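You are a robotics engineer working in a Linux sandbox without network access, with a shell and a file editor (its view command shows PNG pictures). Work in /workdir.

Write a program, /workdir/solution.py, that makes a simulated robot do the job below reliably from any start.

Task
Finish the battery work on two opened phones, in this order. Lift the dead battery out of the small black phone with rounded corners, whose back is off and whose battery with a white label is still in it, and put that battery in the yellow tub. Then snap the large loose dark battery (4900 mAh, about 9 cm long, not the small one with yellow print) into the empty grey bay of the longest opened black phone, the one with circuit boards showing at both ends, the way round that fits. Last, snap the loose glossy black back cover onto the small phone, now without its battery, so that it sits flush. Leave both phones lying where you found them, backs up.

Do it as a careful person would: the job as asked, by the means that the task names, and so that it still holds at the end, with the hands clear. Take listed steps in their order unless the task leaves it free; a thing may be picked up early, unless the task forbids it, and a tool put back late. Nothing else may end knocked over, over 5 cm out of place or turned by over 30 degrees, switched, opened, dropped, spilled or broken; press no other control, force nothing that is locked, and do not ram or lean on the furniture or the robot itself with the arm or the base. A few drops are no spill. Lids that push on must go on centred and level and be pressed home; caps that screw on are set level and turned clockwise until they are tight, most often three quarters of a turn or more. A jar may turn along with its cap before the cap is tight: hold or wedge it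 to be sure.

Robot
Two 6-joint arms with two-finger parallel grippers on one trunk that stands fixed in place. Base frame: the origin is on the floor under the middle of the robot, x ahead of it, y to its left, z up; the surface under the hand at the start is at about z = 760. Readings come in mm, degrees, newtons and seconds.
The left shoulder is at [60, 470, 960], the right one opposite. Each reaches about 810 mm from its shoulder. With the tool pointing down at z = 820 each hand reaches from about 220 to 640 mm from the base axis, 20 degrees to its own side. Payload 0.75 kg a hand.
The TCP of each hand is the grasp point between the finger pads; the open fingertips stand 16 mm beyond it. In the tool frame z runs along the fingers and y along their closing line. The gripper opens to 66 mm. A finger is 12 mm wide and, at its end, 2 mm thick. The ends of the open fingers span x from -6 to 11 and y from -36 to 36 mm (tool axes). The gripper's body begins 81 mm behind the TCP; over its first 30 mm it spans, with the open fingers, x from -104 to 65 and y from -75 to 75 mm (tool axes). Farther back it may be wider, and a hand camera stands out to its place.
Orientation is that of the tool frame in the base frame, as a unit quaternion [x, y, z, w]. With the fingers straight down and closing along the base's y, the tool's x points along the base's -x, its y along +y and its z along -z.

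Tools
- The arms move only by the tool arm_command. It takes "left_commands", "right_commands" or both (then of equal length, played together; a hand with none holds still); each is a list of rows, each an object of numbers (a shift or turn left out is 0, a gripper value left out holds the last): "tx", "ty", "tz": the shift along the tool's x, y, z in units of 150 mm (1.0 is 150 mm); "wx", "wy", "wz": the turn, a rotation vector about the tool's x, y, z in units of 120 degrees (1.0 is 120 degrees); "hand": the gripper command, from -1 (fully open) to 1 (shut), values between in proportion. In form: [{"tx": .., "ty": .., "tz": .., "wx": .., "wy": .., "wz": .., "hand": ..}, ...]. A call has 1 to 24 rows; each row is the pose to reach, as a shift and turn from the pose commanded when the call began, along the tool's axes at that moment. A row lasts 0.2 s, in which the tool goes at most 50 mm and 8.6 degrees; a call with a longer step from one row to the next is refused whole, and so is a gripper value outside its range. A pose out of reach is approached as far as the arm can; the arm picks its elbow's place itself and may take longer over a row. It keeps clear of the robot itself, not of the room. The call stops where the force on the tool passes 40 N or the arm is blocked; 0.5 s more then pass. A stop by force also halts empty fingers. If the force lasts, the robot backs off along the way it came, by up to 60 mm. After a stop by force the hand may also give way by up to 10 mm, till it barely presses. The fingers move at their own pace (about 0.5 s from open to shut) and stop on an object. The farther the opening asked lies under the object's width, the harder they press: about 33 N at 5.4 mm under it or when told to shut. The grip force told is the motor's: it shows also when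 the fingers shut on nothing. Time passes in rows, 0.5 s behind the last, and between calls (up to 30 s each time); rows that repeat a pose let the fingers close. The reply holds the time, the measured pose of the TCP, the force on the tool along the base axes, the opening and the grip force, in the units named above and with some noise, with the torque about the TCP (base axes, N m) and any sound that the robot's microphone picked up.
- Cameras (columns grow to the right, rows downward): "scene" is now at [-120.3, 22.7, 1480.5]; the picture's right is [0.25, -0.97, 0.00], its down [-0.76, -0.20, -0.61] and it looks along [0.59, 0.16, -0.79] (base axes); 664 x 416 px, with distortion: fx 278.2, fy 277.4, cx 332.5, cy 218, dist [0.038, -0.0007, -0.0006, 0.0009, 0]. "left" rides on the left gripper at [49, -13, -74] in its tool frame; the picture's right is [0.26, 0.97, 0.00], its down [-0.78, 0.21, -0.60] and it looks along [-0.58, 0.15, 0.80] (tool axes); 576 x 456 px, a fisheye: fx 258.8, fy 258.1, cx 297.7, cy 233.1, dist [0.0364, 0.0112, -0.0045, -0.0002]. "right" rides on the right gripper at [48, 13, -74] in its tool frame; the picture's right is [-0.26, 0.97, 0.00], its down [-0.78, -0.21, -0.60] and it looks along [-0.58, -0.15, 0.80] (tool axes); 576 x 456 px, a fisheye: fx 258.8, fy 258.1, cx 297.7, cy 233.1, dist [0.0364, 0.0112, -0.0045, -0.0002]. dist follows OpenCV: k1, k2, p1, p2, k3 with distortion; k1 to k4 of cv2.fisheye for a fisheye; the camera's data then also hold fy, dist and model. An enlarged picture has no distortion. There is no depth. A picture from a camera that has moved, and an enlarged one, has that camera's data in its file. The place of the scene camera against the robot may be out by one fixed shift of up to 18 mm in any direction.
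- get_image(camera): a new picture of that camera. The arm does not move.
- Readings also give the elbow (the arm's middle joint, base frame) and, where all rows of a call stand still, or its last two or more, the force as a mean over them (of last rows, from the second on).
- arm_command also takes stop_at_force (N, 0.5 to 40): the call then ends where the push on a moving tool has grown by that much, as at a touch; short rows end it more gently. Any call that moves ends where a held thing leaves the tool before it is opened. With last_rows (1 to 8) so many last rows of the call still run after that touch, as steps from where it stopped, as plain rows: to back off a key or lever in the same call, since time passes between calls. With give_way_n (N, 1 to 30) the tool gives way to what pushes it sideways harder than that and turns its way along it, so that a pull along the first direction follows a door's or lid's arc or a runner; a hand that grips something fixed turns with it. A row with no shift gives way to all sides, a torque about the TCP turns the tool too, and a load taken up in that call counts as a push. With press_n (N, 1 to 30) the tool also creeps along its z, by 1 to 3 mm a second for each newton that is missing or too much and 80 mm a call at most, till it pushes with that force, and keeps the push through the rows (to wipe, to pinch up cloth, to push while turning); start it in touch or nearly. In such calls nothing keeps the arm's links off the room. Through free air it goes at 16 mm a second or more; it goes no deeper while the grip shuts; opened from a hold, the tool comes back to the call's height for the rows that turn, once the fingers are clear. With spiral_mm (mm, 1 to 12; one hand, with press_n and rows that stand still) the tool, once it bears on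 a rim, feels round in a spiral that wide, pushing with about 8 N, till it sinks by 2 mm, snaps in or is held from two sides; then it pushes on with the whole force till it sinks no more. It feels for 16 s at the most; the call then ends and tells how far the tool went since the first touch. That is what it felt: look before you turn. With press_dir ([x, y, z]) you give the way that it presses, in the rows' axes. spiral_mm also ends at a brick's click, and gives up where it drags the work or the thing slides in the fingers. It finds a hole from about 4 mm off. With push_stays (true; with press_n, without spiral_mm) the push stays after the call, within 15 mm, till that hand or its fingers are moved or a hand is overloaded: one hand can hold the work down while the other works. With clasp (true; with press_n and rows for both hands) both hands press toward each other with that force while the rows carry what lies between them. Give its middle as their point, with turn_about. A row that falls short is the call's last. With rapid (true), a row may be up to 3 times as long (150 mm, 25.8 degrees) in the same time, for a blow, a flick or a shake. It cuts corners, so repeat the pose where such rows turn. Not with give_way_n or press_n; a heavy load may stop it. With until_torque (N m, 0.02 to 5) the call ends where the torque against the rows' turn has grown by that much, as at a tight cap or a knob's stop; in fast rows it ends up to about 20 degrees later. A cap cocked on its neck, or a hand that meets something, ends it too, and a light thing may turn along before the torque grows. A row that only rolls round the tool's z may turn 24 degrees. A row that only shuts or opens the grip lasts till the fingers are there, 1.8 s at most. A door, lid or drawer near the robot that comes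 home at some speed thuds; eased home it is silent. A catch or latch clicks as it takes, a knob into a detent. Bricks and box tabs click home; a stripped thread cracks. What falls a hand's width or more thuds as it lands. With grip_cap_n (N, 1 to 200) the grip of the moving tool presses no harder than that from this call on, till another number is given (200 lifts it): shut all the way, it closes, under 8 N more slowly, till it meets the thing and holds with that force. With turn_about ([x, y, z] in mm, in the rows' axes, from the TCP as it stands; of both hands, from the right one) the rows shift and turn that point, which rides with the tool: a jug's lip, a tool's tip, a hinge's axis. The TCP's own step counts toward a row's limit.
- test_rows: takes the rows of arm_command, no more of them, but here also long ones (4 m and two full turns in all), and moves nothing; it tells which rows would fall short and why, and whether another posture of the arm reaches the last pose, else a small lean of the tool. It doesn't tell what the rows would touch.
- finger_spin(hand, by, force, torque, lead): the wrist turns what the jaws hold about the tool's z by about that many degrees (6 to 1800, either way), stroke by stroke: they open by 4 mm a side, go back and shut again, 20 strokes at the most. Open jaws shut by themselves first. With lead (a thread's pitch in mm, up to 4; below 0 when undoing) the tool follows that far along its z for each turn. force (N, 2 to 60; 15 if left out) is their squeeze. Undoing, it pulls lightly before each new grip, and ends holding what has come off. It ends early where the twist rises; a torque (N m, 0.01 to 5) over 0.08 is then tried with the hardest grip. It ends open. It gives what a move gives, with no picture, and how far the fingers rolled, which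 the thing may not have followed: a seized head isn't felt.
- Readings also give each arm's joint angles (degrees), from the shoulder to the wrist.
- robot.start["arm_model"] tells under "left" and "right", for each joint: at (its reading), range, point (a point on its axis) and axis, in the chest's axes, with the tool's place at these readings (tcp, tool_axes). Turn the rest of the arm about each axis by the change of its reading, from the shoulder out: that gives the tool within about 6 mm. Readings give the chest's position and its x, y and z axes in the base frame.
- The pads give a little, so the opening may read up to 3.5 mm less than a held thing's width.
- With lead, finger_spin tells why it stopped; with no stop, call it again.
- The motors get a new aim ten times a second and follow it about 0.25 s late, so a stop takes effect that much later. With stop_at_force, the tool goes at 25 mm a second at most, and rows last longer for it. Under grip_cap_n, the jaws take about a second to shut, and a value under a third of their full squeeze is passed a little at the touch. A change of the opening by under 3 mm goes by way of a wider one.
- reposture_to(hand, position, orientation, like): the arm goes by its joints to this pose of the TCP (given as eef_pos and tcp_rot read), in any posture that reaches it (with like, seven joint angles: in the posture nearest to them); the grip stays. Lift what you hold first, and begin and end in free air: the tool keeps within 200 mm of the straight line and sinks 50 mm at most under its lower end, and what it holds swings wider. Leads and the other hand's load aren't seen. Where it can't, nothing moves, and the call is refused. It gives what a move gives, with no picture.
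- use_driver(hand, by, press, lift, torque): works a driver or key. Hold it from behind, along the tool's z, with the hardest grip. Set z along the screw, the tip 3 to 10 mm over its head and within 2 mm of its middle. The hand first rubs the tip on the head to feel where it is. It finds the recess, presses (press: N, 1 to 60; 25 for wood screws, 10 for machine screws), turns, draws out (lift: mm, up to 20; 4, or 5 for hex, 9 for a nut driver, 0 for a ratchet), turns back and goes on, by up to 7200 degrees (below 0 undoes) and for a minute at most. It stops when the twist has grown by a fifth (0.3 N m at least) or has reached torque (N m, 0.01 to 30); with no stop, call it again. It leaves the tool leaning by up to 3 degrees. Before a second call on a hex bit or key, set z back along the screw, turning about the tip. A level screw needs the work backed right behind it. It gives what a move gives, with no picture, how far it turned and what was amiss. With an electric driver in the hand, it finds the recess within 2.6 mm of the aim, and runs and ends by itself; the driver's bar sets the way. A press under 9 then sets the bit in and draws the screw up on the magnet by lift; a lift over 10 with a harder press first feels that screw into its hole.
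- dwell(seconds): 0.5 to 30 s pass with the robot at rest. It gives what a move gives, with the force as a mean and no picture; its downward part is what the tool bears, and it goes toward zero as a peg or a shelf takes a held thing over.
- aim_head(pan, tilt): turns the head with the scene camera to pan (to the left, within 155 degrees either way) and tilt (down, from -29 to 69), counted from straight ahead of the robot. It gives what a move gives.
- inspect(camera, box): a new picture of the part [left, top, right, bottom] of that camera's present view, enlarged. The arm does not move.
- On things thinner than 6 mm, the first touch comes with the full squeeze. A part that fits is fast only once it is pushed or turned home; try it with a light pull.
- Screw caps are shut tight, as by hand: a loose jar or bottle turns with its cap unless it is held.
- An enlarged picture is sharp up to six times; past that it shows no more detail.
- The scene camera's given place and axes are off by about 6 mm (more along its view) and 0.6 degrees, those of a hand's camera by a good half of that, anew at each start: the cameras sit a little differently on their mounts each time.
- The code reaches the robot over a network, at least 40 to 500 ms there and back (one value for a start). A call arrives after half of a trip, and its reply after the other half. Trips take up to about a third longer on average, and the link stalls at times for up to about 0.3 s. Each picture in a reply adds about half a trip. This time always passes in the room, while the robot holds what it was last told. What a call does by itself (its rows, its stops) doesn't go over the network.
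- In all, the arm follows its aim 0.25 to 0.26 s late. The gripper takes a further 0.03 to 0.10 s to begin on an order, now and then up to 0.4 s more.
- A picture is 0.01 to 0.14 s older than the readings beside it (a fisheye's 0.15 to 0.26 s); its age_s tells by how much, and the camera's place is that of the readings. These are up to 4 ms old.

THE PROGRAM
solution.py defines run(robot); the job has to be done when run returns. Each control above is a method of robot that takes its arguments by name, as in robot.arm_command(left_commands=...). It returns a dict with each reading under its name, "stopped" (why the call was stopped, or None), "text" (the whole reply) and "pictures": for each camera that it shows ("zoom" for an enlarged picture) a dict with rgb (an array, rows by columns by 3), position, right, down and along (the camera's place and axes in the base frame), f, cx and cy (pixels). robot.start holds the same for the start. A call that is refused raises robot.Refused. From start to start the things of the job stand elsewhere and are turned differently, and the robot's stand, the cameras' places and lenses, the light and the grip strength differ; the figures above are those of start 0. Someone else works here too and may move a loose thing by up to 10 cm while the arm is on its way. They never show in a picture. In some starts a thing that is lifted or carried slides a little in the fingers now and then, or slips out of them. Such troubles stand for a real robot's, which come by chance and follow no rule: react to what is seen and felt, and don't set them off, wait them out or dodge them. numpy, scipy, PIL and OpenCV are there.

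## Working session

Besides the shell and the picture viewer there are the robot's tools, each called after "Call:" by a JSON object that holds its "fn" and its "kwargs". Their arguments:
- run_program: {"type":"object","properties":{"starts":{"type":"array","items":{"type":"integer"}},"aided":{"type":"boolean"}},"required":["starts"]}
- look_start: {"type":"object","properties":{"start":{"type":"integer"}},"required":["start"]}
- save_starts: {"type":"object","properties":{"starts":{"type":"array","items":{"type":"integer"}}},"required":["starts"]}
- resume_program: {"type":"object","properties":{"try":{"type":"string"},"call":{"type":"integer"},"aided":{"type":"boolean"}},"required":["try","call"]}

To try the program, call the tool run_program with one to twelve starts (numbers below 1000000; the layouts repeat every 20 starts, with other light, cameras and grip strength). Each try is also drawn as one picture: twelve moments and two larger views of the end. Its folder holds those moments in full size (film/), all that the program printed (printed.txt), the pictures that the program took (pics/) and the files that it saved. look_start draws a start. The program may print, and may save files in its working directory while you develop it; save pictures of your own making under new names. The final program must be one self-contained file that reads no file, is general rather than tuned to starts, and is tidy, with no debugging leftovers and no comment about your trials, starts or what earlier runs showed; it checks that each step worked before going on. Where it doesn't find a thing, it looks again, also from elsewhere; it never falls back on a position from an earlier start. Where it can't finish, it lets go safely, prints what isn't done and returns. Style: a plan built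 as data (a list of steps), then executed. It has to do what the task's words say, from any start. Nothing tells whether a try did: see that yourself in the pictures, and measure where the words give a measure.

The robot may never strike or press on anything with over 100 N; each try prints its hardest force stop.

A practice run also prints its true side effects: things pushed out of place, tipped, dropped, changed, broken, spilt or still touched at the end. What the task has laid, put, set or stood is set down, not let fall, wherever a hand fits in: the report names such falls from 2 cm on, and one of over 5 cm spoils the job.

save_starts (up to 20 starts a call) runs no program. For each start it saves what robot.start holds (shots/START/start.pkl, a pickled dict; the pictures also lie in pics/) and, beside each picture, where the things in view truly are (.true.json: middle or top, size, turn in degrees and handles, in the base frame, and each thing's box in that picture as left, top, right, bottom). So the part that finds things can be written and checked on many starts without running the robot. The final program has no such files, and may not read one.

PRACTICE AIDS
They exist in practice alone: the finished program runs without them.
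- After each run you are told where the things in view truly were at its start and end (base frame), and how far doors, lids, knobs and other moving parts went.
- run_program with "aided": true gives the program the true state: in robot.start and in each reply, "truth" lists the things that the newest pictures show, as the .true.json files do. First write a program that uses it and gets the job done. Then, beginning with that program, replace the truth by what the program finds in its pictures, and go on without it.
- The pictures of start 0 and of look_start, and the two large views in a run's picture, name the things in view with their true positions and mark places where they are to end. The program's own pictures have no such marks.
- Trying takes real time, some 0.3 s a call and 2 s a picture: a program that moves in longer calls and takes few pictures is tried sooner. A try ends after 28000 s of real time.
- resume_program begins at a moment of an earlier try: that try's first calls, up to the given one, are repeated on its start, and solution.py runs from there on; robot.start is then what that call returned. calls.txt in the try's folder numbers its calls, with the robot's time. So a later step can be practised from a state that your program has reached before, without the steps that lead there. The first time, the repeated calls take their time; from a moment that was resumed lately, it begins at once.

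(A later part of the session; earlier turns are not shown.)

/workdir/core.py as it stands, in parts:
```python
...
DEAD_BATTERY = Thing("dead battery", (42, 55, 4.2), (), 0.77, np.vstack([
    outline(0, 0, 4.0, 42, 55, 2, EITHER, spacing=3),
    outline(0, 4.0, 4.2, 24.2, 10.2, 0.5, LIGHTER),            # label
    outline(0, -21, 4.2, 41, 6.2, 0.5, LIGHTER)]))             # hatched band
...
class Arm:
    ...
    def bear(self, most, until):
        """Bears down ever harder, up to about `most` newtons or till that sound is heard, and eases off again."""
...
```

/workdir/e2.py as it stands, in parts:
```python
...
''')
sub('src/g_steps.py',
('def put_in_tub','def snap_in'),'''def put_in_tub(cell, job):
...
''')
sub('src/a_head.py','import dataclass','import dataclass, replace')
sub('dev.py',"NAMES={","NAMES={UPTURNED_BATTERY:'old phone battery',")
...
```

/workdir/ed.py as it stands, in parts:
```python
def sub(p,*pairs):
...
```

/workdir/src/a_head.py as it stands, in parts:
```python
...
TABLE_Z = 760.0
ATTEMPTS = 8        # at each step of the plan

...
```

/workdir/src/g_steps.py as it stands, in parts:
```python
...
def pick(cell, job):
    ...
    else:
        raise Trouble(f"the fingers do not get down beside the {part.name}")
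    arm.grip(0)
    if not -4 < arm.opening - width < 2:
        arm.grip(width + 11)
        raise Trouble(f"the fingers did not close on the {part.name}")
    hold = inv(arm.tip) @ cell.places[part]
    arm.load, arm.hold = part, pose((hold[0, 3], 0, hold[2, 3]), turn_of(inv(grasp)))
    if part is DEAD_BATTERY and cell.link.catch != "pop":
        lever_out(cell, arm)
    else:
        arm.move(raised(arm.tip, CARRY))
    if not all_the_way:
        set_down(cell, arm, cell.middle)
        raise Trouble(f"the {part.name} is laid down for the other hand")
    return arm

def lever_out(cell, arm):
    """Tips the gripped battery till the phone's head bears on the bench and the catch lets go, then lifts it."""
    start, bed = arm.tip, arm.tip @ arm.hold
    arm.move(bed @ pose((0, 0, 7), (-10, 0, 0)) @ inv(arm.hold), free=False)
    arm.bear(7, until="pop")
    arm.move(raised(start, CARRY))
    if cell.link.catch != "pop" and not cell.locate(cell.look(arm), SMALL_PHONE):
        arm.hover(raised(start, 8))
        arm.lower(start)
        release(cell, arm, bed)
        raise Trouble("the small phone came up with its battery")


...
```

```bash
cd /workdir && cat ed.py && python - <<'E'
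from ed import sub
sub('src/g_steps.py','''    if part is DEAD_BATTERY and cell.link.catch != "pop":''','''    if part is DEAD_BATTERY:''')
sub('src/g_steps.py','''arm.bear(7, until="pop")''','''arm.bear(13, until="pop")''')
sub('src/a_head.py','ATTEMPTS = 8        #','ATTEMPTS = 12       #')
E
sh build.sh && cat solution.py && diff solution.py dev_solution.py
```

```text
def sub(p,*pairs):
    s=open(p).read()
    for a,b in zip(pairs[::2],pairs[1::2]):
        if isinstance(a,tuple):
            assert s.count(a[0])==1,(a,s.count(a[0]))
            i=s.index(a[0]);j=s.index(a[1],i+1) if a[1] else len(s);s=s[:i]+b+s[j:];continue
        assert s.count(a)==1,(a,s.count(a))
        s=s.replace(a,b)
    open(p,'w').write(s)
import sys; sys.path.insert(0,'/workdir')
import dev
def run(robot):
    dev.main(robot)
```

Call:
{"fn": "run_program", "kwargs": {"starts": [116,115,118,130,131,132,133,134,135,136,137,138], "aided": true}}

```text
start 116: the program ran to its end; ended at 300 s after 182 calls; force stops 0; side effects: none; picture: runs/050_start116/film.png
truly, at the start (base frame, mm): black smartphone middle [410.0, 100.0, 762.0], turned -90.0 degrees; old phone battery middle [398.0, 100.0, 766.0], turned -90.0 degrees; yellow dead cell tub middle [370.0, -40.0, 790.0], turned -90.0 degrees; opened smartphone middle [412.0, -230.0, 764.0], turned 155.0 degrees; black back cover middle [270.0, 120.0, 763.0], turned 0.0 degrees; large phone battery middle [260.0, -200.0, 762.0], turned 0.0 degrees; steel screw tray middle [525.0, 170.0, 766.0], turned -86.0 degrees; white phone frame middle [577.0, -269.0, 764.0], turned -63.0 degrees; white tablet middle [639.0, -74.0, 773.0], turned -95.0 degrees; red socket switch middle [550.0, 353.0, 798.0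], turned to -12.0 degrees (shut -12.0, open 12.0); black tablet middle [652.0, -84.0, 764.0], turned -93.0 degrees
truly, at the end (base frame, mm): black smartphone middle [410.0, 102.0, 762.0], turned -90.0 degrees; old phone battery middle [368.0, -49.0, 764.0], turned -91.0 degrees; yellow dead cell tub middle [369.0, -35.0, 790.0], turned -90.0 degrees; opened smartphone middle [412.0, -228.0, 764.0], turned 155.0 degrees; red socket switch middle [550.0, 353.0, 798.0], turned to -12.0 degrees (shut -12.0, open 12.0); large phone battery middle [419.0, -219.0, 765.0], turned 155.0 degrees; main circuit board middle [591.0, -418.0, 761.0], turned -91.0 degrees; white phone frame middle [577.0, -269.0, 764.0], turned -63.0 degrees; black back cover middle [410.0, 102.0, 767.0], turned -90.0 degrees; steel screw tray middle [525.0, 170.0, 766.0], turned -86.0 degrees; toothbrush middle [630.0, -450.0, 768.0], turned 86.0 degrees
truly, parts that move: red socket switch turns from -12 (shut) to 12 (open) degrees: -12 at the start, -12 to -12 on the way, -12 at the end; tweezer leg turns from 0 (shut) to 3 (open) degrees: -0 at the start, -0 to -0 on the way, -0 at the end

start 115: the program ran to its end; ended at 233 s after 128 calls; force stops 0; side effects: none; picture: runs/050_start115/film.png
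truly, at the start (base frame, mm): black smartphone middle [410.0, 100.0, 762.0], turned -90.0 degrees; old phone battery middle [398.0, 100.0, 766.0], turned -90.0 degrees; yellow dead cell tub middle [370.0, -40.0, 790.0], turned -90.0 degrees; opened smartphone middle [391.0, -267.0, 764.0], turned 66.0 degrees; black back cover middle [270.0, 120.0, 763.0], turned 0.0 degrees; large phone battery middle [260.0, -200.0, 762.0], turned 0.0 degrees; steel screw tray middle [525.0, 170.0, 766.0], turned -86.0 degrees; white phone frame middle [577.0, -270.0, 764.0], turned -63.0 degrees
truly, at the end (base frame, mm): black smartphone middle [408.0, 99.0, 762.0], turned -90.0 degrees; old phone battery middle [372.0, -48.0, 764.0], turned -89.0 degrees; yellow dead cell tub middle [370.0, -40.0, 790.0], turned -90.0 degrees; opened smartphone middle [390.0, -268.0, 764.0], turned 66.0 degrees; large phone battery middle [400.0, -274.0, 765.0], turned 66.0 degrees; red socket switch middle [550.0, 353.0, 798.0], turned to -12.0 degrees (shut -12.0, open 12.0); main circuit board middle [590.0, -419.0, 761.0], turned -91.0 degrees; black back cover middle [408.0, 99.0, 767.0], turned -91.0 degrees; steel screw tray middle [525.0, 170.0, 766.0], turned -86.0 degrees; white phone frame middle [577.0, -270.0, 764.0], turned -63.0 degrees; toothbrush middle [630.0, -450.0, 768.0], turned 86.0 degrees
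truly, parts that move: red socket switch turns from -12 (shut) to 12 (open) degrees: -12 at the start, -12 to -12 on the way, -12 at the end; side power key slides from 0 (shut) to 0 (open) mm: -0 at the start, -0 to -0 on the way, -0 at the end; silver screwdriver swivel cap turns from 0 (shut) to 360 (open) degrees: -0 at the start, -0 to -0 on the way, -0 at the end; tweezer leg turns from 0 (shut) to 3 (open) degrees: -0 at the start, -0 to -0 on the way, -0 at the end

start 118: the program ran to its end; ended at 401 s after 228 calls; force stops 0; side effects: none; picture: runs/050_start118/film.png
truly, at the start (base frame, mm): black smartphone middle [410.0, 150.0, 762.0], turned -90.0 degrees; old phone battery middle [398.0, 150.0, 766.0], turned -90.0 degrees; yellow dead cell tub middle [370.0, 10.0, 790.0], turned -90.0 degrees; opened smartphone middle [406.0, -186.0, 764.0], turned -155.0 degrees; black back cover middle [270.0, 170.0, 763.0], turned 0.0 degrees; large phone battery middle [260.0, -150.0, 762.0], turned 0.0 degrees; steel screw tray middle [525.0, 220.0, 766.0], turned -86.0 degrees; red socket switch middle [550.0, 403.0, 798.0], turned to -12.0 degrees (shut -12.0, open 12.0)
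truly, at the end (base frame, mm): black smartphone middle [413.0, 143.0, 762.0], turned -90.0 degrees; old phone battery middle [373.0, 8.0, 764.0], turned -91.0 degrees; yellow dead cell tub middle [370.0, 10.0, 790.0], turned -90.0 degrees; opened smartphone middle [407.0, -186.0, 764.0], turned -155.0 degrees; red socket switch middle [550.0, 403.0, 798.0], turned to -12.0 degrees (shut -12.0, open 12.0); large phone battery middle [404.0, -175.0, 765.0], turned -155.0 degrees; black back cover middle [413.0, 143.0, 767.0], turned -90.0 degrees; steel screw tray middle [525.0, 220.0, 766.0], turned -86.0 degrees; main circuit board middle [590.0, -369.0, 761.0], turned -91.0 degrees; toothbrush middle [630.0, -400.0, 768.0], turned 86.0 degrees; white phone frame middle [577.0, -220.0, 764.0], turned -63.0 degrees
truly, parts that move: red socket switch turns from -12 (shut) to 12 (open) degrees: -12 at the start, -12 to -12 on the way, -12 at the end; side power key slides from 0 (shut) to 0 (open) mm: -0 at the start, -0 to -0 on the way, -0 at the end; tweezer leg turns from 0 (shut) to 3 (open) degrees: -0 at the start, -0 to -0 on the way, -0 at the end

start 130: the program ran to its end; ended at 267 s after 156 calls; force stops 0; side effects: none; picture: runs/050_start130/film.png
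truly, at the start (base frame, mm): black smartphone middle [460.0, 150.0, 762.0], turned -90.0 degrees; old phone battery middle [448.0, 150.0, 766.0], turned -90.0 degrees; yellow dead cell tub middle [420.0, 10.0, 790.0], turned -90.0 degrees; opened smartphone middle [446.0, -228.0, 764.0], turned -16.0 degrees; large phone battery middle [310.0, -150.0, 762.0], turned 0.0 degrees; black back cover middle [320.0, 170.0, 763.0], turned 0.0 degrees; white phone frame middle [627.0, -220.0, 764.0], turned -63.0 degrees; steel screw tray middle [575.0, 220.0, 766.0], turned -86.0 degrees; white tablet middle [689.0, -25.0, 773.0], turned -95.0 degrees
truly, at the end (base frame, mm): black smartphone middle [460.0, 152.0, 762.0], turned -90.0 degrees; old phone battery middle [423.0, 4.0, 764.0], turned -89.0 degrees; yellow dead cell tub middle [420.0, 10.0, 790.0], turned -90.0 degrees; opened smartphone middle [445.0, -229.0, 764.0], turned -16.0 degrees; large phone battery middle [440.0, -239.0, 765.0], turned -16.0 degrees; red socket switch middle [600.0, 403.0, 798.0], turned to -12.0 degrees (shut -12.0, open 12.0); black back cover middle [460.0, 152.0, 767.0], turned -90.0 degrees; steel screw tray middle [575.0, 220.0, 766.0], turned -86.0 degrees; main circuit board middle [640.0, -369.0, 761.0], turned -91.0 degrees
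truly, parts that move: red socket switch turns from -12 (shut) to 12 (open) degrees: -12 at the start, -12 to -12 on the way, -12 at the end; silver screwdriver swivel cap turns from 0 (shut) to 360 (open) degrees: -0 at the start, -0 to -0 on the way, -0 at the end; tweezer leg turns from 0 (shut) to 3 (open) degrees: -0 at the start, -0 to -0 on the way, -0 at the end

start 131: the program ran to its end; ended at 240 s after 130 calls; force stops 0; side effects: none; picture: runs/050_start131/film.png
truly, at the start (base frame, mm): black smartphone middle [410.0, 100.0, 762.0], turned -90.0 degrees; old phone battery middle [398.0, 100.0, 766.0], turned -90.0 degrees; yellow dead cell tub middle [370.0, -40.0, 790.0], turned -90.0 degrees; opened smartphone middle [405.0, -259.0, 764.0], turned -38.0 degrees; black back cover middle [270.0, 120.0, 763.0], turned 0.0 degrees; large phone battery middle [260.0, -200.0, 762.0], turned 0.0 degrees; steel screw tray middle [525.0, 170.0, 766.0], turned -86.0 degrees; white phone frame middle [577.0, -269.0, 764.0], turned -63.0 degrees; white tablet middle [639.0, -74.0, 773.0], turned -95.0 degrees; red socket switch middle [550.0, 353.0, 798.0], turned to -12.0 degrees (shut -12.0, open 12.0); black tablet middle [652.0, -84.0, 764.0], turned -93.0 degrees; main circuit board middle [591.0, -418.0, 761.0], turned -91.0 degrees; toothbrush middle [630.0, -450.0, 768.0], turned 86.0 degrees
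truly, at the end (base frame, mm): black smartphone middle [412.0, 97.0, 762.0], turned -90.0 degrees; old phone battery middle [374.0, -49.0, 764.0], turned -90.0 degrees; yellow dead cell tub middle [370.0, -40.0, 790.0], turned -90.0 degrees; opened smartphone middle [405.0, -259.0, 764.0], turned -39.0 degrees; large phone battery middle [396.0, -266.0, 765.0], turned -39.0 degrees; red socket switch middle [550.0, 353.0, 798.0], turned to -12.0 degrees (shut -12.0, open 12.0); main circuit board middle [591.0, -418.0, 761.0], turned -91.0 degrees; white phone frame middle [577.0, -269.0, 764.0], turned -63.0 degrees; steel screw tray middle [525.0, 170.0, 766.0], turned -86.0 degrees; black back cover middle [412.0, 97.0, 767.0], turned -91.0 degrees; toothbrush middle [630.0, -450.0, 768.0], turned 86.0 degrees
truly, parts that move: red socket switch turns from -12 (shut) to 12 (open) degrees: -12 at the start, -12 to -12 on the way, -12 at the end; tweezer leg turns from 0 (shut) to 3 (open) degrees: -0 at the start, -0 to -0 on the way, -0 at the end

start 132: the program ran to its end; ended at 225 s after 126 calls; force stops 0; side effects: none; picture: runs/050_start132/film.png
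truly, at the start (base frame, mm): black smartphone middle [460.0, 150.0, 762.0], turned -90.0 degrees; old phone battery middle [448.0, 150.0, 766.0], turned -90.0 degrees; yellow dead cell tub middle [420.0, 10.0, 790.0], turned -90.0 degrees; opened smartphone middle [418.0, -202.0, 764.0], turned -176.0 degrees; large phone battery middle [310.0, -150.0, 762.0], turned 0.0 degrees; black back cover middle [320.0, 170.0, 763.0], turned 0.0 degrees; steel screw tray middle [575.0, 220.0, 766.0], turned -86.0 degrees; red socket switch middle [600.0, 403.0, 798.0], turned to -12.0 degrees (shut -12.0, open 12.0); white phone frame middle [627.0, -220.0, 764.0], turned -63.0 degrees; white tablet middle [689.0, -25.0, 773.0], turned -95.0 degrees; stripped donor phone middle [800.0, 300.0, 763.0], turned -15.0 degrees
truly, at the end (base frame, mm): black smartphone middle [460.0, 150.0, 762.0], turned -90.0 degrees; old phone battery middle [426.0, 3.0, 764.0], turned -90.0 degrees; yellow dead cell tub middle [420.0, 10.0, 790.0], turned -90.0 degrees; opened smartphone middle [418.0, -202.0, 764.0], turned -176.0 degrees; large phone battery middle [420.0, -191.0, 765.0], turned -176.0 degrees; red socket switch middle [600.0, 403.0, 798.0], turned to -12.0 degrees (shut -12.0, open 12.0); black back cover middle [460.0, 150.0, 767.0], turned -91.0 degrees; steel screw tray middle [575.0, 220.0, 766.0], turned -86.0 degrees; main circuit board middle [640.0, -369.0, 761.0], turned -91.0 degrees
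truly, parts that move: red socket switch turns from -12 (shut) to 12 (open) degrees: -12 at the start, -12 to -12 on the way, -12 at the end; tweezer leg turns from 0 (shut) to 3 (open) degrees: -0 at the start, -0 to -0 on the way, -0 at the end

start 133: the program ran to its end; ended at 196 s after 123 calls; force stops 0; side effects: none; picture: runs/050_start133/film.png
truly, at the start (base frame, mm): black smartphone middle [410.0, 100.0, 762.0], turned -90.0 degrees; old phone battery middle [398.0, 100.0, 766.0], turned -90.0 degrees; yellow dead cell tub middle [370.0, -40.0, 790.0], turned -90.0 degrees; opened smartphone middle [380.0, -291.0, 764.0], turned -75.0 degrees; large phone battery middle [260.0, -200.0, 762.0], turned 0.0 degrees; black back cover middle [270.0, 120.0, 763.0], turned 0.0 degrees; steel screw tray middle [525.0, 170.0, 766.0], turned -86.0 degrees; white phone frame middle [577.0, -270.0, 764.0], turned -63.0 degrees; white tablet middle [639.0, -75.0, 773.0], turned -95.0 degrees; red socket switch middle [550.0, 353.0, 798.0], turned to -12.0 degrees (shut -12.0, open 12.0); black tablet middle [652.0, -85.0, 764.0], turned -93.0 degrees
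truly, at the end (base frame, mm): black smartphone middle [409.0, 99.0, 762.0], turned -91.0 degrees; old phone battery middle [371.0, -50.0, 764.0], turned -89.0 degrees; yellow dead cell tub middle [370.0, -40.0, 790.0], turned -90.0 degrees; opened smartphone middle [380.0, -290.0, 764.0], turned -75.0 degrees; large phone battery middle [369.0, -291.0, 765.0], turned -75.0 degrees; red socket switch middle [550.0, 353.0, 798.0], turned to -12.0 degrees (shut -12.0, open 12.0); main circuit board middle [590.0, -419.0, 761.0], turned -91.0 degrees; white phone frame middle [577.0, -270.0, 764.0], turned -63.0 degrees; toothbrush middle [630.0, -450.0, 768.0], turned 86.0 degrees; steel screw tray middle [525.0, 170.0, 766.0], turned -86.0 degrees; black back cover middle [409.0, 99.0, 767.0], turned -90.0 degrees
truly, parts that move: red socket switch turns from -12 (shut) to 12 (open) degrees: -12 at the start, -12 to -12 on the way, -12 at the end; tweezer leg turns from 0 (shut) to 3 (open) degrees: -0 at the start, -0 to -0 on the way, -0 at the end

start 134: the program ran to its end; ended at 235 s after 128 calls; force stops 0; side effects: none; picture: runs/050_start134/film.png
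truly, at the start (base frame, mm): black smartphone middle [460.0, 100.0, 762.0], turned -90.0 degrees; old phone battery middle [448.0, 100.0, 766.0], turned -90.0 degrees; yellow dead cell tub middle [420.0, -40.0, 790.0], turned -90.0 degrees; opened smartphone middle [445.0, -202.0, 764.0], turned 107.0 degrees; black back cover middle [320.0, 120.0, 763.0], turned 0.0 degrees; large phone battery middle [310.0, -200.0, 762.0], turned 0.0 degrees; steel screw tray middle [575.0, 170.0, 766.0], turned -86.0 degrees
truly, at the end (base frame, mm): black smartphone middle [461.0, 99.0, 762.0], turned -91.0 degrees; old phone battery middle [421.0, -54.0, 764.0], turned -89.0 degrees; yellow dead cell tub middle [420.0, -40.0, 790.0], turned -90.0 degrees; opened smartphone middle [511.0, -179.0, 764.0], turned 104.0 degrees; red socket switch middle [600.0, 353.0, 798.0], turned to -12.0 degrees (shut -12.0, open 12.0); large phone battery middle [522.0, -178.0, 765.0], turned 104.0 degrees; black back cover middle [461.0, 99.0, 767.0], turned -91.0 degrees; main circuit board middle [641.0, -418.0, 761.0], turned -91.0 degrees; white phone frame middle [627.0, -269.0, 764.0], turned -63.0 degrees
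truly, parts that move: red socket switch turns from -12 (shut) to 12 (open) degrees: -12 at the start, -12 to -12 on the way, -12 at the end; sensor flex strip turns from 0 (shut) to 80 (open) degrees: 0 at the start, 0 to 0 on the way, 0 at the end; tweezer leg turns from 0 (shut) to 3 (open) degrees: -0 at the start, -0 to -0 on the way, -0 at the end

start 135: the program ran to its end; ended at 196 s after 130 calls; force stops 0; side effects: none; picture: runs/050_start135/film.png
truly, at the start (base frame, mm): black smartphone middle [410.0, 100.0, 762.0], turned -90.0 degrees; old phone battery middle [398.0, 100.0, 766.0], turned -90.0 degrees; yellow dead cell tub middle [370.0, -40.0, 790.0], turned -90.0 degrees; opened smartphone middle [391.0, -267.0, 764.0], turned 66.0 degrees; large phone battery middle [260.0, -200.0, 762.0], turned 0.0 degrees; black back cover middle [270.0, 120.0, 763.0], turned 0.0 degrees; white phone frame middle [577.0, -270.0, 764.0], turned -63.0 degrees; white tablet middle [639.0, -75.0, 773.0], turned -95.0 degrees; black tablet middle [652.0, -85.0, 764.0], turned -93.0 degrees; steel screw tray middle [525.0, 170.0, 766.0], turned -86.0 degrees; main circuit board middle [590.0, -419.0, 761.0], turned -91.0 degrees; toothbrush middle [630.0, -450.0, 768.0], turned 86.0 degrees
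truly, at the end (base frame, mm): black smartphone middle [412.0, 101.0, 762.0], turned -91.0 degrees; old phone battery middle [369.0, -49.0, 764.0], turned -89.0 degrees; yellow dead cell tub middle [370.0, -40.0, 790.0], turned -90.0 degrees; opened smartphone middle [391.0, -267.0, 764.0], turned 66.0 degrees; large phone battery middle [400.0, -273.0, 765.0], turned 66.0 degrees; red socket switch middle [550.0, 353.0, 798.0], turned to -12.0 degrees (shut -12.0, open 12.0); main circuit board middle [590.0, -419.0, 761.0], turned -91.0 degrees; white phone frame middle [577.0, -270.0, 764.0], turned -63.0 degrees; black back cover middle [412.0, 101.0, 767.0], turned -91.0 degrees; steel screw tray middle [525.0, 170.0, 766.0], turned -86.0 degrees; toothbrush middle [630.0, -450.0, 768.0], turned 86.0 degrees
truly, parts that move: red socket switch turns from -12 (shut) to 12 (open) degrees: -12 at the start, -12 to -12 on the way, -12 at the end; side power key slides from 0 (shut) to 0 (open) mm: -0 at the start, -0 to -0 on the way, -0 at the end; silver screwdriver swivel cap turns from 0 (shut) to 360 (open) degrees: -0 at the start, -0 to -0 on the way, -0 at the end; tweezer leg turns from 0 (shut) to 3 (open) degrees: -0 at the start, -0 to -0 on the way, -0 at the end

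start 136: the program ran to its end; ended at 201 s after 121 calls; force stops 0; side effects: none; picture: runs/050_start136/film.png
truly, at the start (base frame, mm): black smartphone middle [410.0, 100.0, 762.0], turned -90.0 degrees; old phone battery middle [398.0, 100.0, 766.0], turned -90.0 degrees; yellow dead cell tub middle [370.0, -40.0, 790.0], turned -90.0 degrees; opened smartphone middle [412.0, -230.0, 764.0], turned 155.0 degrees; black back cover middle [270.0, 120.0, 763.0], turned 0.0 degrees; large phone battery middle [260.0, -200.0, 762.0], turned 0.0 degrees; steel screw tray middle [525.0, 170.0, 766.0], turned -86.0 degrees; white phone frame middle [577.0, -269.0, 764.0], turned -63.0 degrees; red socket switch middle [550.0, 353.0, 798.0], turned to -12.0 degrees (shut -12.0, open 12.0); white tablet middle [639.0, -74.0, 773.0], turned -95.0 degrees; black tablet middle [652.0, -84.0, 764.0], turned -93.0 degrees; main circuit board middle [591.0, -418.0, 761.0], turned -91.0 degrees; toothbrush middle [630.0, -450.0, 768.0], turned 86.0 degrees
truly, at the end (base frame, mm): black smartphone middle [411.0, 100.0, 762.0], turned -91.0 degrees; old phone battery middle [371.0, -49.0, 764.0], turned -90.0 degrees; yellow dead cell tub middle [370.0, -40.0, 790.0], turned -90.0 degrees; opened smartphone middle [410.0, -229.0, 764.0], turned 155.0 degrees; large phone battery middle [417.0, -219.0, 765.0], turned 155.0 degrees; red socket switch middle [550.0, 353.0, 798.0], turned to -12.0 degrees (shut -12.0, open 12.0); main circuit board middle [591.0, -418.0, 761.0], turned -91.0 degrees; white phone frame middle [577.0, -269.0, 764.0], turned -63.0 degrees; toothbrush middle [630.0, -450.0, 768.0], turned 86.0 degrees; black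 back cover middle [411.0, 100.0, 767.0], turned -91.0 degrees; steel screw tray middle [525.0, 170.0, 766.0], turned -86.0 degrees
truly, parts that move: red socket switch turns from -12 (shut) to 12 (open) degrees: -12 at the start, -12 to -12 on the way, -12 at the end; silver screwdriver swivel cap turns from 0 (shut) to 360 (open) degrees: -0 at the start, -0 to -0 on the way, -0 at the end; tweezer leg turns from 0 (shut) to 3 (open) degrees: -0 at the start, -0 to -0 on the way, -0 at the end

start 137: the program ran to its end; ended at 257 s after 148 calls; force stops 0; side effects: none; picture: runs/050_start137/film.png
truly, at the start (base frame, mm): black smartphone middle [410.0, 100.0, 762.0], turned -90.0 degrees; old phone battery middle [398.0, 100.0, 766.0], turned -90.0 degrees; yellow dead cell tub middle [370.0, -40.0, 790.0], turned -90.0 degrees; opened smartphone middle [374.0, -206.0, 764.0], turned 9.0 degrees; black back cover middle [270.0, 120.0, 763.0], turned 0.0 degrees; large phone battery middle [260.0, -200.0, 762.0], turned 0.0 degrees; steel screw tray middle [525.0, 170.0, 766.0], turned -86.0 degrees; red socket switch middle [550.0, 353.0, 798.0], turned to -12.0 degrees (shut -12.0, open 12.0); white phone frame middle [577.0, -269.0, 764.0], turned -63.0 degrees; white tablet middle [639.0, -74.0, 773.0], turned -95.0 degrees
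truly, at the end (base frame, mm): black smartphone middle [412.0, 98.0, 762.0], turned -90.0 degrees; old phone battery middle [371.0, -49.0, 764.0], turned -89.0 degrees; yellow dead cell tub middle [370.0, -40.0, 790.0], turned -90.0 degrees; opened smartphone middle [379.0, -302.0, 764.0], turned 10.0 degrees; large phone battery middle [379.0, -313.0, 765.0], turned 9.0 degrees; red socket switch middle [550.0, 353.0, 798.0], turned to -12.0 degrees (shut -12.0, open 12.0); main circuit board middle [591.0, -418.0, 761.0], turned -91.0 degrees; white phone frame middle [577.0, -269.0, 764.0], turned -63.0 degrees; steel screw tray middle [525.0, 170.0, 766.0], turned -86.0 degrees; black back cover middle [412.0, 98.0, 767.0], turned -91.0 degrees; toothbrush middle [630.0, -450.0, 768.0], turned 86.0 degrees
truly, parts that move: red socket switch turns from -12 (shut) to 12 (open) degrees: -12 at the start, -12 to -12 on the way, -12 at the end; tweezer leg turns from 0 (shut) to 3 (open) degrees: -0 at the start, -0 to -0 on the way, -0 at the end

start 138: the program ran to its end; ended at 220 s after 131 calls; force stops 0; side effects: none; picture: runs/050_start138/film.png
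truly, at the start (base frame, mm): black smartphone middle [410.0, 150.0, 762.0], turned -90.0 degrees; old phone battery middle [398.0, 150.0, 766.0], turned -90.0 degrees; yellow dead cell tub middle [370.0, 10.0, 790.0], turned -90.0 degrees; opened smartphone middle [406.0, -186.0, 764.0], turned -155.0 degrees; large phone battery middle [260.0, -150.0, 762.0], turned 0.0 degrees; black back cover middle [270.0, 170.0, 763.0], turned 0.0 degrees; white phone frame middle [577.0, -219.0, 764.0], turned -63.0 degrees; steel screw tray middle [525.0, 220.0, 766.0], turned -86.0 degrees; white tablet middle [639.0, -24.0, 773.0], turned -95.0 degrees
truly, at the end (base frame, mm): black smartphone middle [409.0, 150.0, 762.0], turned -90.0 degrees; old phone battery middle [374.0, 10.0, 764.0], turned -90.0 degrees; yellow dead cell tub middle [370.0, 10.0, 790.0], turned -90.0 degrees; opened smartphone middle [406.0, -186.0, 764.0], turned -155.0 degrees; red socket switch middle [550.0, 403.0, 798.0], turned to -12.0 degrees (shut -12.0, open 12.0); large phone battery middle [403.0, -175.0, 765.0], turned -155.0 degrees; black back cover middle [409.0, 150.0, 767.0], turned -90.0 degrees; steel screw tray middle [525.0, 220.0, 766.0], turned -86.0 degrees; main circuit board middle [591.0, -368.0, 761.0], turned -91.0 degrees; toothbrush middle [630.0, -400.0, 768.0], turned 86.0 degrees; white phone frame middle [577.0, -219.0, 764.0], turned -63.0 degrees; small charging plug middle [627.0, -534.0, 763.0], turned 123.0 degrees
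truly, parts that move: red socket switch turns from -12 (shut) to 12 (open) degrees: -12 at the start, -12 to -12 on the way, -12 at the end; side power key slides from 0 (shut) to 0 (open) mm: -0 at the start, -0 to -0 on the way, -0 at the end; tweezer leg turns from 0 (shut) to 3 (open) degrees: -0 at the start, -0 to -0 on the way, -0 at the end
```

```bash
cd /workdir && python rep.py 050
```

```text
050_start115 DONE | NF S upturned 0.5/1.0 | 25'pop' | DONE | 82'snap' | DONE | 122'snap' | DONE | END calls 128 cpu 22.898268972
050_start116 DONE | 26'pop' | DONE | SLIP65 | SLIP88 | MOVED S large [-7.6, 0.7, 6.4, -4.6] 0.97 | 130'snap' | DONE | 176'snap' | DONE | END calls 182 cpu 28.51376567
050_start118 DONE | NF S upturned 0.4/1.0 | 26'pop' | SLIP29 | NF S upturned 0.41/1.0 | DONE | MOVED S small [0.0, -5.4, 0.0, 0.0] 0.98 | SLIP88 | 148'snap' | DONE | SLIP177 | MOVED S back [-6.7, -11.8, 5.8, 3.8] 0.88 | grasp left [ 0. 0. 2.5 0. 0. 90. ] | grasp left [ 0. 0. 2.5 0. 0. 90. ] | low H small 0.67 | 220'snap' | DONE | END calls 228 cpu 40.720180377
050_start130 DONE | 26'pop' | DONE | 78'snap' | DONE | SLIP107 | MOVED S back [-14.5, 3.9, -0.0, 5.3] 0.83 | grasp left [ 0. 18.3 0. 0. 0. 90. ] | grasp left [ 0. 18.3 0. 0. 0. 90. ] | 150'snap' | DONE | END calls 156 cpu 27.323872271
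050_start131 DONE | NF S upturned 0.49/1.0 | 25'pop' | DONE | 77'snap' | DONE | 124'snap' | DONE | END calls 130 cpu 23.479483589
050_start132 DONE | NF S upturned 0.5/1.0 | 24'pop' | DONE | 83'snap' | DONE | 120'snap' | DONE | END calls 126 cpu 29.304236129
050_start133 DONE | NF S upturned 0.46/1.0 | 24'pop' | DONE | 77'snap' | DONE | 117'snap' | DONE | END calls 123 cpu 23.969726969
050_start134 DONE | 24'pop' | DONE | MOVED H long [65.7, 23.5, -0.0, -2.9] 0.78 | 80'snap' | DONE | 122'snap' | DONE | END calls 128 cpu 33.078324532
050_start135 DONE | NF S upturned 0.5/1.0 | 29'pop' | DONE | 82'snap' | DONE | 122'snap' | DONE | END calls 130 cpu 25.514563788
050_start136 DONE | NF S upturned 0.46/1.0 | 26'pop' | DONE | 78'snap' | DONE | 115'snap' | DONE | END calls 121 cpu 23.755839702
050_start137 DONE | NF S upturned 0.41/1.0 | 26'pop' | DONE | SLIP62 | MOVED S long [7.6, -95.5, 0.0, 0.1] 0.82 | MOVED S large [-50.2, -7.4, -0.0, -6.0] 1.0 | 103'snap' | DONE | 142'snap' | DONE | END calls 148 cpu 35.36612794
050_start138 DONE | NF S upturned 0.49/1.0 | 24'pop' | MOVED H yellow [1.0, 14.7, 0.0, -0.1] 0.7 | DONE | 79'snap' | DONE | 125'snap' | DONE | END calls 131 cpu 31.768881677
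```

```bash
cd /workdir && awk '/>> lever_out/{f=1} f{print; n++} n>32{exit}' runs/050_start138/out.txt | cut -c1-170; ls runs/050_start138/ov | grep yellow; awk '/>> lever_out/{f=1} f{print; n++} n>26{exit}' runs/050_start116/out.txt | cut -c1-170
```

```text
>> lever_out call 23
   SOUND 24 heard: pop 'pop'
  24 t51.0 move left [400.8 150.6 771.7  -0.2   9.9  -0.1] miss [-0.5  1.3 -1.3  0.2  0.1 -0.2] F [-13.2, 9.0, -0.3] w 41.0 {'free': False}
  25 bear 13 [400.44 151.78 770.64   0.05  10.02  -0.21] F [-4.4, 3.1, 1.1]
  26 t53.8 move left [400.7 150.6 788.6  -0.2  -0.1  -0. ] miss [-1.4  2.  -4.7  0.3  0.3  0.3] F [-2.5, 2.8, -4.1] w 41.0 
   TRUE dead battery {'centre': [397.0, 152.0, 785.0], 'yaw': -90.0, 'tilt': 1, 'foot_top_z': [783.0, 788.0]}
   TRUE yellow tub {'centre': [370.0, 10.0, 790.0], 'yaw': -90.0, 'tilt': 0, 'foot_top_z': [760.0, 820.0]}
  27 t56.8 move left [399.3 152.6 839.4   0.1   0.2   0.3] miss [-0.2 -0.6  0.   0.1  0.2 -0.1] F [-1.2, -0.5, -1.2] w 41.0 
  28 t59.8 move left [372.6  11.  839.4  -0.   -0.   -0.1] miss [-0.9 -0.5 -3.1  0.4 -0.  -0. ] F [9.7, -14.1, 0.8] w 41.0 
     hold dead battery [  0.82   0.11  -0.69   0.    -1.1  -90.12] score 0.96
  30 look left tip [371.   10.1 836.2   0.1  -0.3   0.5] derr [-0.7 -0.4 -0.1 -0.3 -0.3  0.7] area 29885 cpu 0.2 
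     locate H yellow tub ok [374.4  25.7 760.    0.   -0.   89.8] d [ 1.  14.7  0.  -0.1] scores [0.69, 0.7, 0.69] seen 0.44 cpu 1.0
  31 t63.6 move left [376.5   9.9 832.7  -0.    1.1  -0.1] miss [ 1.2  0.8  2.7 -0.3  0.1 -0.1] F [-7.2, 8.0, -3.0] w 41.0 
  32 t66.1 move left [376.5   9.9 776.7  -0.    1.1  -0.1] miss [ 0.5  1.   1.1 -0.1  0.1  0.1] F [-12.7, 17.3, -0.8] w 41.0 
  33 t70.3 move left [376.5   9.9 761.2  -0.    1.1  -0.1] miss [ 1.3  0.2  0.4 -0.1 -0.   0. ] F [-11.8, 17.7, -0.9] w 41.0 {'free': False, 'pace': 1.2}
  release at [-0.  0. -0. -0.  0. -0.]
  34 grip left 48.0 48.0
  35 t75.2 move left [377.6  10.3 855.   -0.    1.2  -0.1] miss [-0.6  0.4 -4.4  0.3  0.2 -0.1] F [2.9, -4.0, -1.3] w 48.0 
  36 look left tip [377.   11.7 851.2   0.5   1.3  -0.1] derr [-0.   1.   0.6  0.3 -0.1  0.1] area 27166 cpu 0.1 
     locate H yellow tub ok [373.8  10.4 760.   -0.    0.   89.8] d [-0.5  0.4 -0.   0. ] scores [0.87] seen 0.75 cpu 0.1
  37 look left tip [377.   11.6 851.3   0.5   1.2  -0.1] derr [-0.  -0.1  0.1 -0.  -0.  -0. ] area 27043 cpu 0.2 
  tub filled True
   TRUE dead battery {'centre': [374.0, 10.0, 764.0], 'yaw': -90.0, 'tilt': 0, 'foot_top_z': [762.0, 766.0]}
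   TRUE yellow tub {'centre': [370.0, 10.0, 790.0], 'yaw': -90.0, 'tilt': 0, 'foot_top_z': [760.0, 820.0]}
  38 t81.0 move left [ 330.  390. 1040.    0.  -21.    0.] miss [ 0.6 -1.7  8.8 -0.6 -1.4 -0.4] F [0.4, -1.4, 4.6] w 48.0 
Done: lift the dead battery out and put it in the tub
>> snap_in call 38
     locate S yellow tub ok [373.7  10.5 760.    0.    0.   89.8] d [-0.1  0.2  0.   0.1] scores [0.9] seen 1.00 cpu 0.1
     locate S long phone ok [ 409.  -185.3  760.    -0.     0.  -155.6] d [-0.  0. -0.  0.] scores [0.86] seen 1.00 cpu 0.1
     locate S small phone ok [412.7 151.8 760.    0.   -0.  -90.7] d [-0.8  1.1  0.  -0.4] scores [0.98] seen 1.00 cpu 0.1
     locate S large battery ok [ 263.  -148.7  760.     0.     0.    -0.2] d [-0.  0. -0.  0.] scores [1.0] seen 1.00 cpu 0.1
     locate S back cover ok [273.6 171.1 760.   -0.    0.    0. ] d [-0. -0. -0. -0.] scores [0.9] seen 1.00 cpu 0.1
  head [  0.     0.   -14.01   0.15  -0.43  -0.  ]
030_yellow.jpg
036_yellow.jpg
>> lever_out call 23
  24 t47.2 move left [406.3 105.4 772.7   0.3  10.1   0.3] miss [-0.2 -0.3  0.9  0.  -0.1 -0.1] F [-1.6, 1.7, 0.9] w 40.8 {'free': False}
   SOUND 26 heard: pop 'pop'
  27 bear 13 [405.88 105.72 768.49   0.55  10.2    0.54] F [-8.5, 7.6, 0.8]
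  28 t54.0 move left [406.  105.5 789.8   0.4   0.1   0.2] miss [-1.9 -0.3 -6.4  0.3  0.3 -0. ] F [6.7, -7.1, -2.3] w 40.8 
   TRUE dead battery {'centre': [396.0, 101.0, 784.0], 'yaw': -90.0, 'tilt': 6, 'foot_top_z': [779.0, 790.0]}
   TRUE yellow tub {'centre': [370.0, -40.0, 790.0], 'yaw': -90.0, 'tilt': 0, 'foot_top_z': [760.0, 820.0]}
  29 t57.0 move left [404.1 105.1 845.7   0.7   0.4   0.2] miss [-0.3 -0.1 -0.3  0.1  0.1 -0. ] F [1.1, -1.0, -1.3] w 40.8 
  30 t60.1 move left [376.  -44.4 845.7  -9.3  -5.9   0.8] miss [ 1.   0.6 -1.7  0.3 -0.1  0.1] F [13.0, -19.9, 2.4] w 40.8 
     hold dead battery [ -0.53   0.07  -1.22  -0.02  -5.83 -90.04] score 0.95
  32 look left tip [377.  -45.3 844.3  -9.   -6.4   1.3] derr [-0.  -1.5  0.3 -0.  -0.4  0.4] area 12525 cpu 0.2 
     locate H yellow tub ok [378.7 -35.7 760.   -0.   -0.   90.2] d [ 0.2 -0.3 -0.  -0.1] scores [0.81] seen 0.56 cpu 0.1
  33 t63.4 move left [376.3 -47.8 839.9 -11.8  -1.6  -0.2] miss [-0.8  0.1 -0.3  0.2  0.3  0.3] F [-7.7, 10.7, -3.1] w 40.8 
  34 t65.9 move left [376.3 -47.8 783.9 -10.1  -0.6  -0.2] miss [ 1.   0.5 -0.4  0.1 -0.1 -0.3] F [-12.3, 18.7, -2.3] w 40.8 
  35 t70.2 move left [376.3 -47.8 768.4 -10.1  -0.6  -0.2] miss [ 0.9 -1.6  4.3 -0.4 -0.  -0.1] F [-14.8, 22.4, -0.8] w 40.8 {'free': False, 'pace': 1.2}
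  36 t73.1 move left [376.3 -47.8 767.9 -10.1  -0.6  -0.2] miss [ 0.7 -0.6 -0.9 -0.3  0.   0.3] F [17.3, -27.3, -1.6] w 40.8 {'free': False, 'pace': 1.2}
  release at [ 0. -0. -0.  0. -0.  0.]
  37 grip left 47.8 47.6
  38 t77.2 move left [377.1 -47.5 855.  -13.   -2.3   0.1] miss [ 1.1  0.5 -1.2  0.2  0.2  0.3] F [-0.1, 2.4, -0.9] w 47.8 
  39 look left tip [378.6 -46.1 853.9 -12.9  -2.5   0.6] derr [ 0.4  0.9  0.  -0.1 -0.3  0.2] area 18535 cpu 0.2 
     locate H yellow tub ok [378.  -32.4 760.    0.    0.   90.4] d [-0.7  3.3  0.   0.1] scores [0.77] seen 0.74 cpu 0.1
  40 look left tip [378.6 -46.3 854.  -12.9  -2.5   0.6] derr [ 0.  -0.2  0.2 -0.   0.   0. ] area 19553 cpu 0.2 
  tub filled True
   TRUE dead battery {'centre': [368.0, -49.0, 764.0], 'yaw': -91.0, 'tilt': 0, 'foot_top_z': [762.0, 766.0]}
   TRUE yellow tub {'centre': [369.0, -35.0, 790.0], 'yaw': -90.0, 'tilt': 0, 'foot_top_z': [760.0, 820.0]}
  41 t83.8 move left [ 330.  390. 1040.    0.  -21.    0.] miss [-0.1 -0.3 10.6 -1.4 -1.9 -0.6] F [-1.0, -0.4, 3.9] w 47.8 
Done: lift the dead battery out and put it in the tub
```

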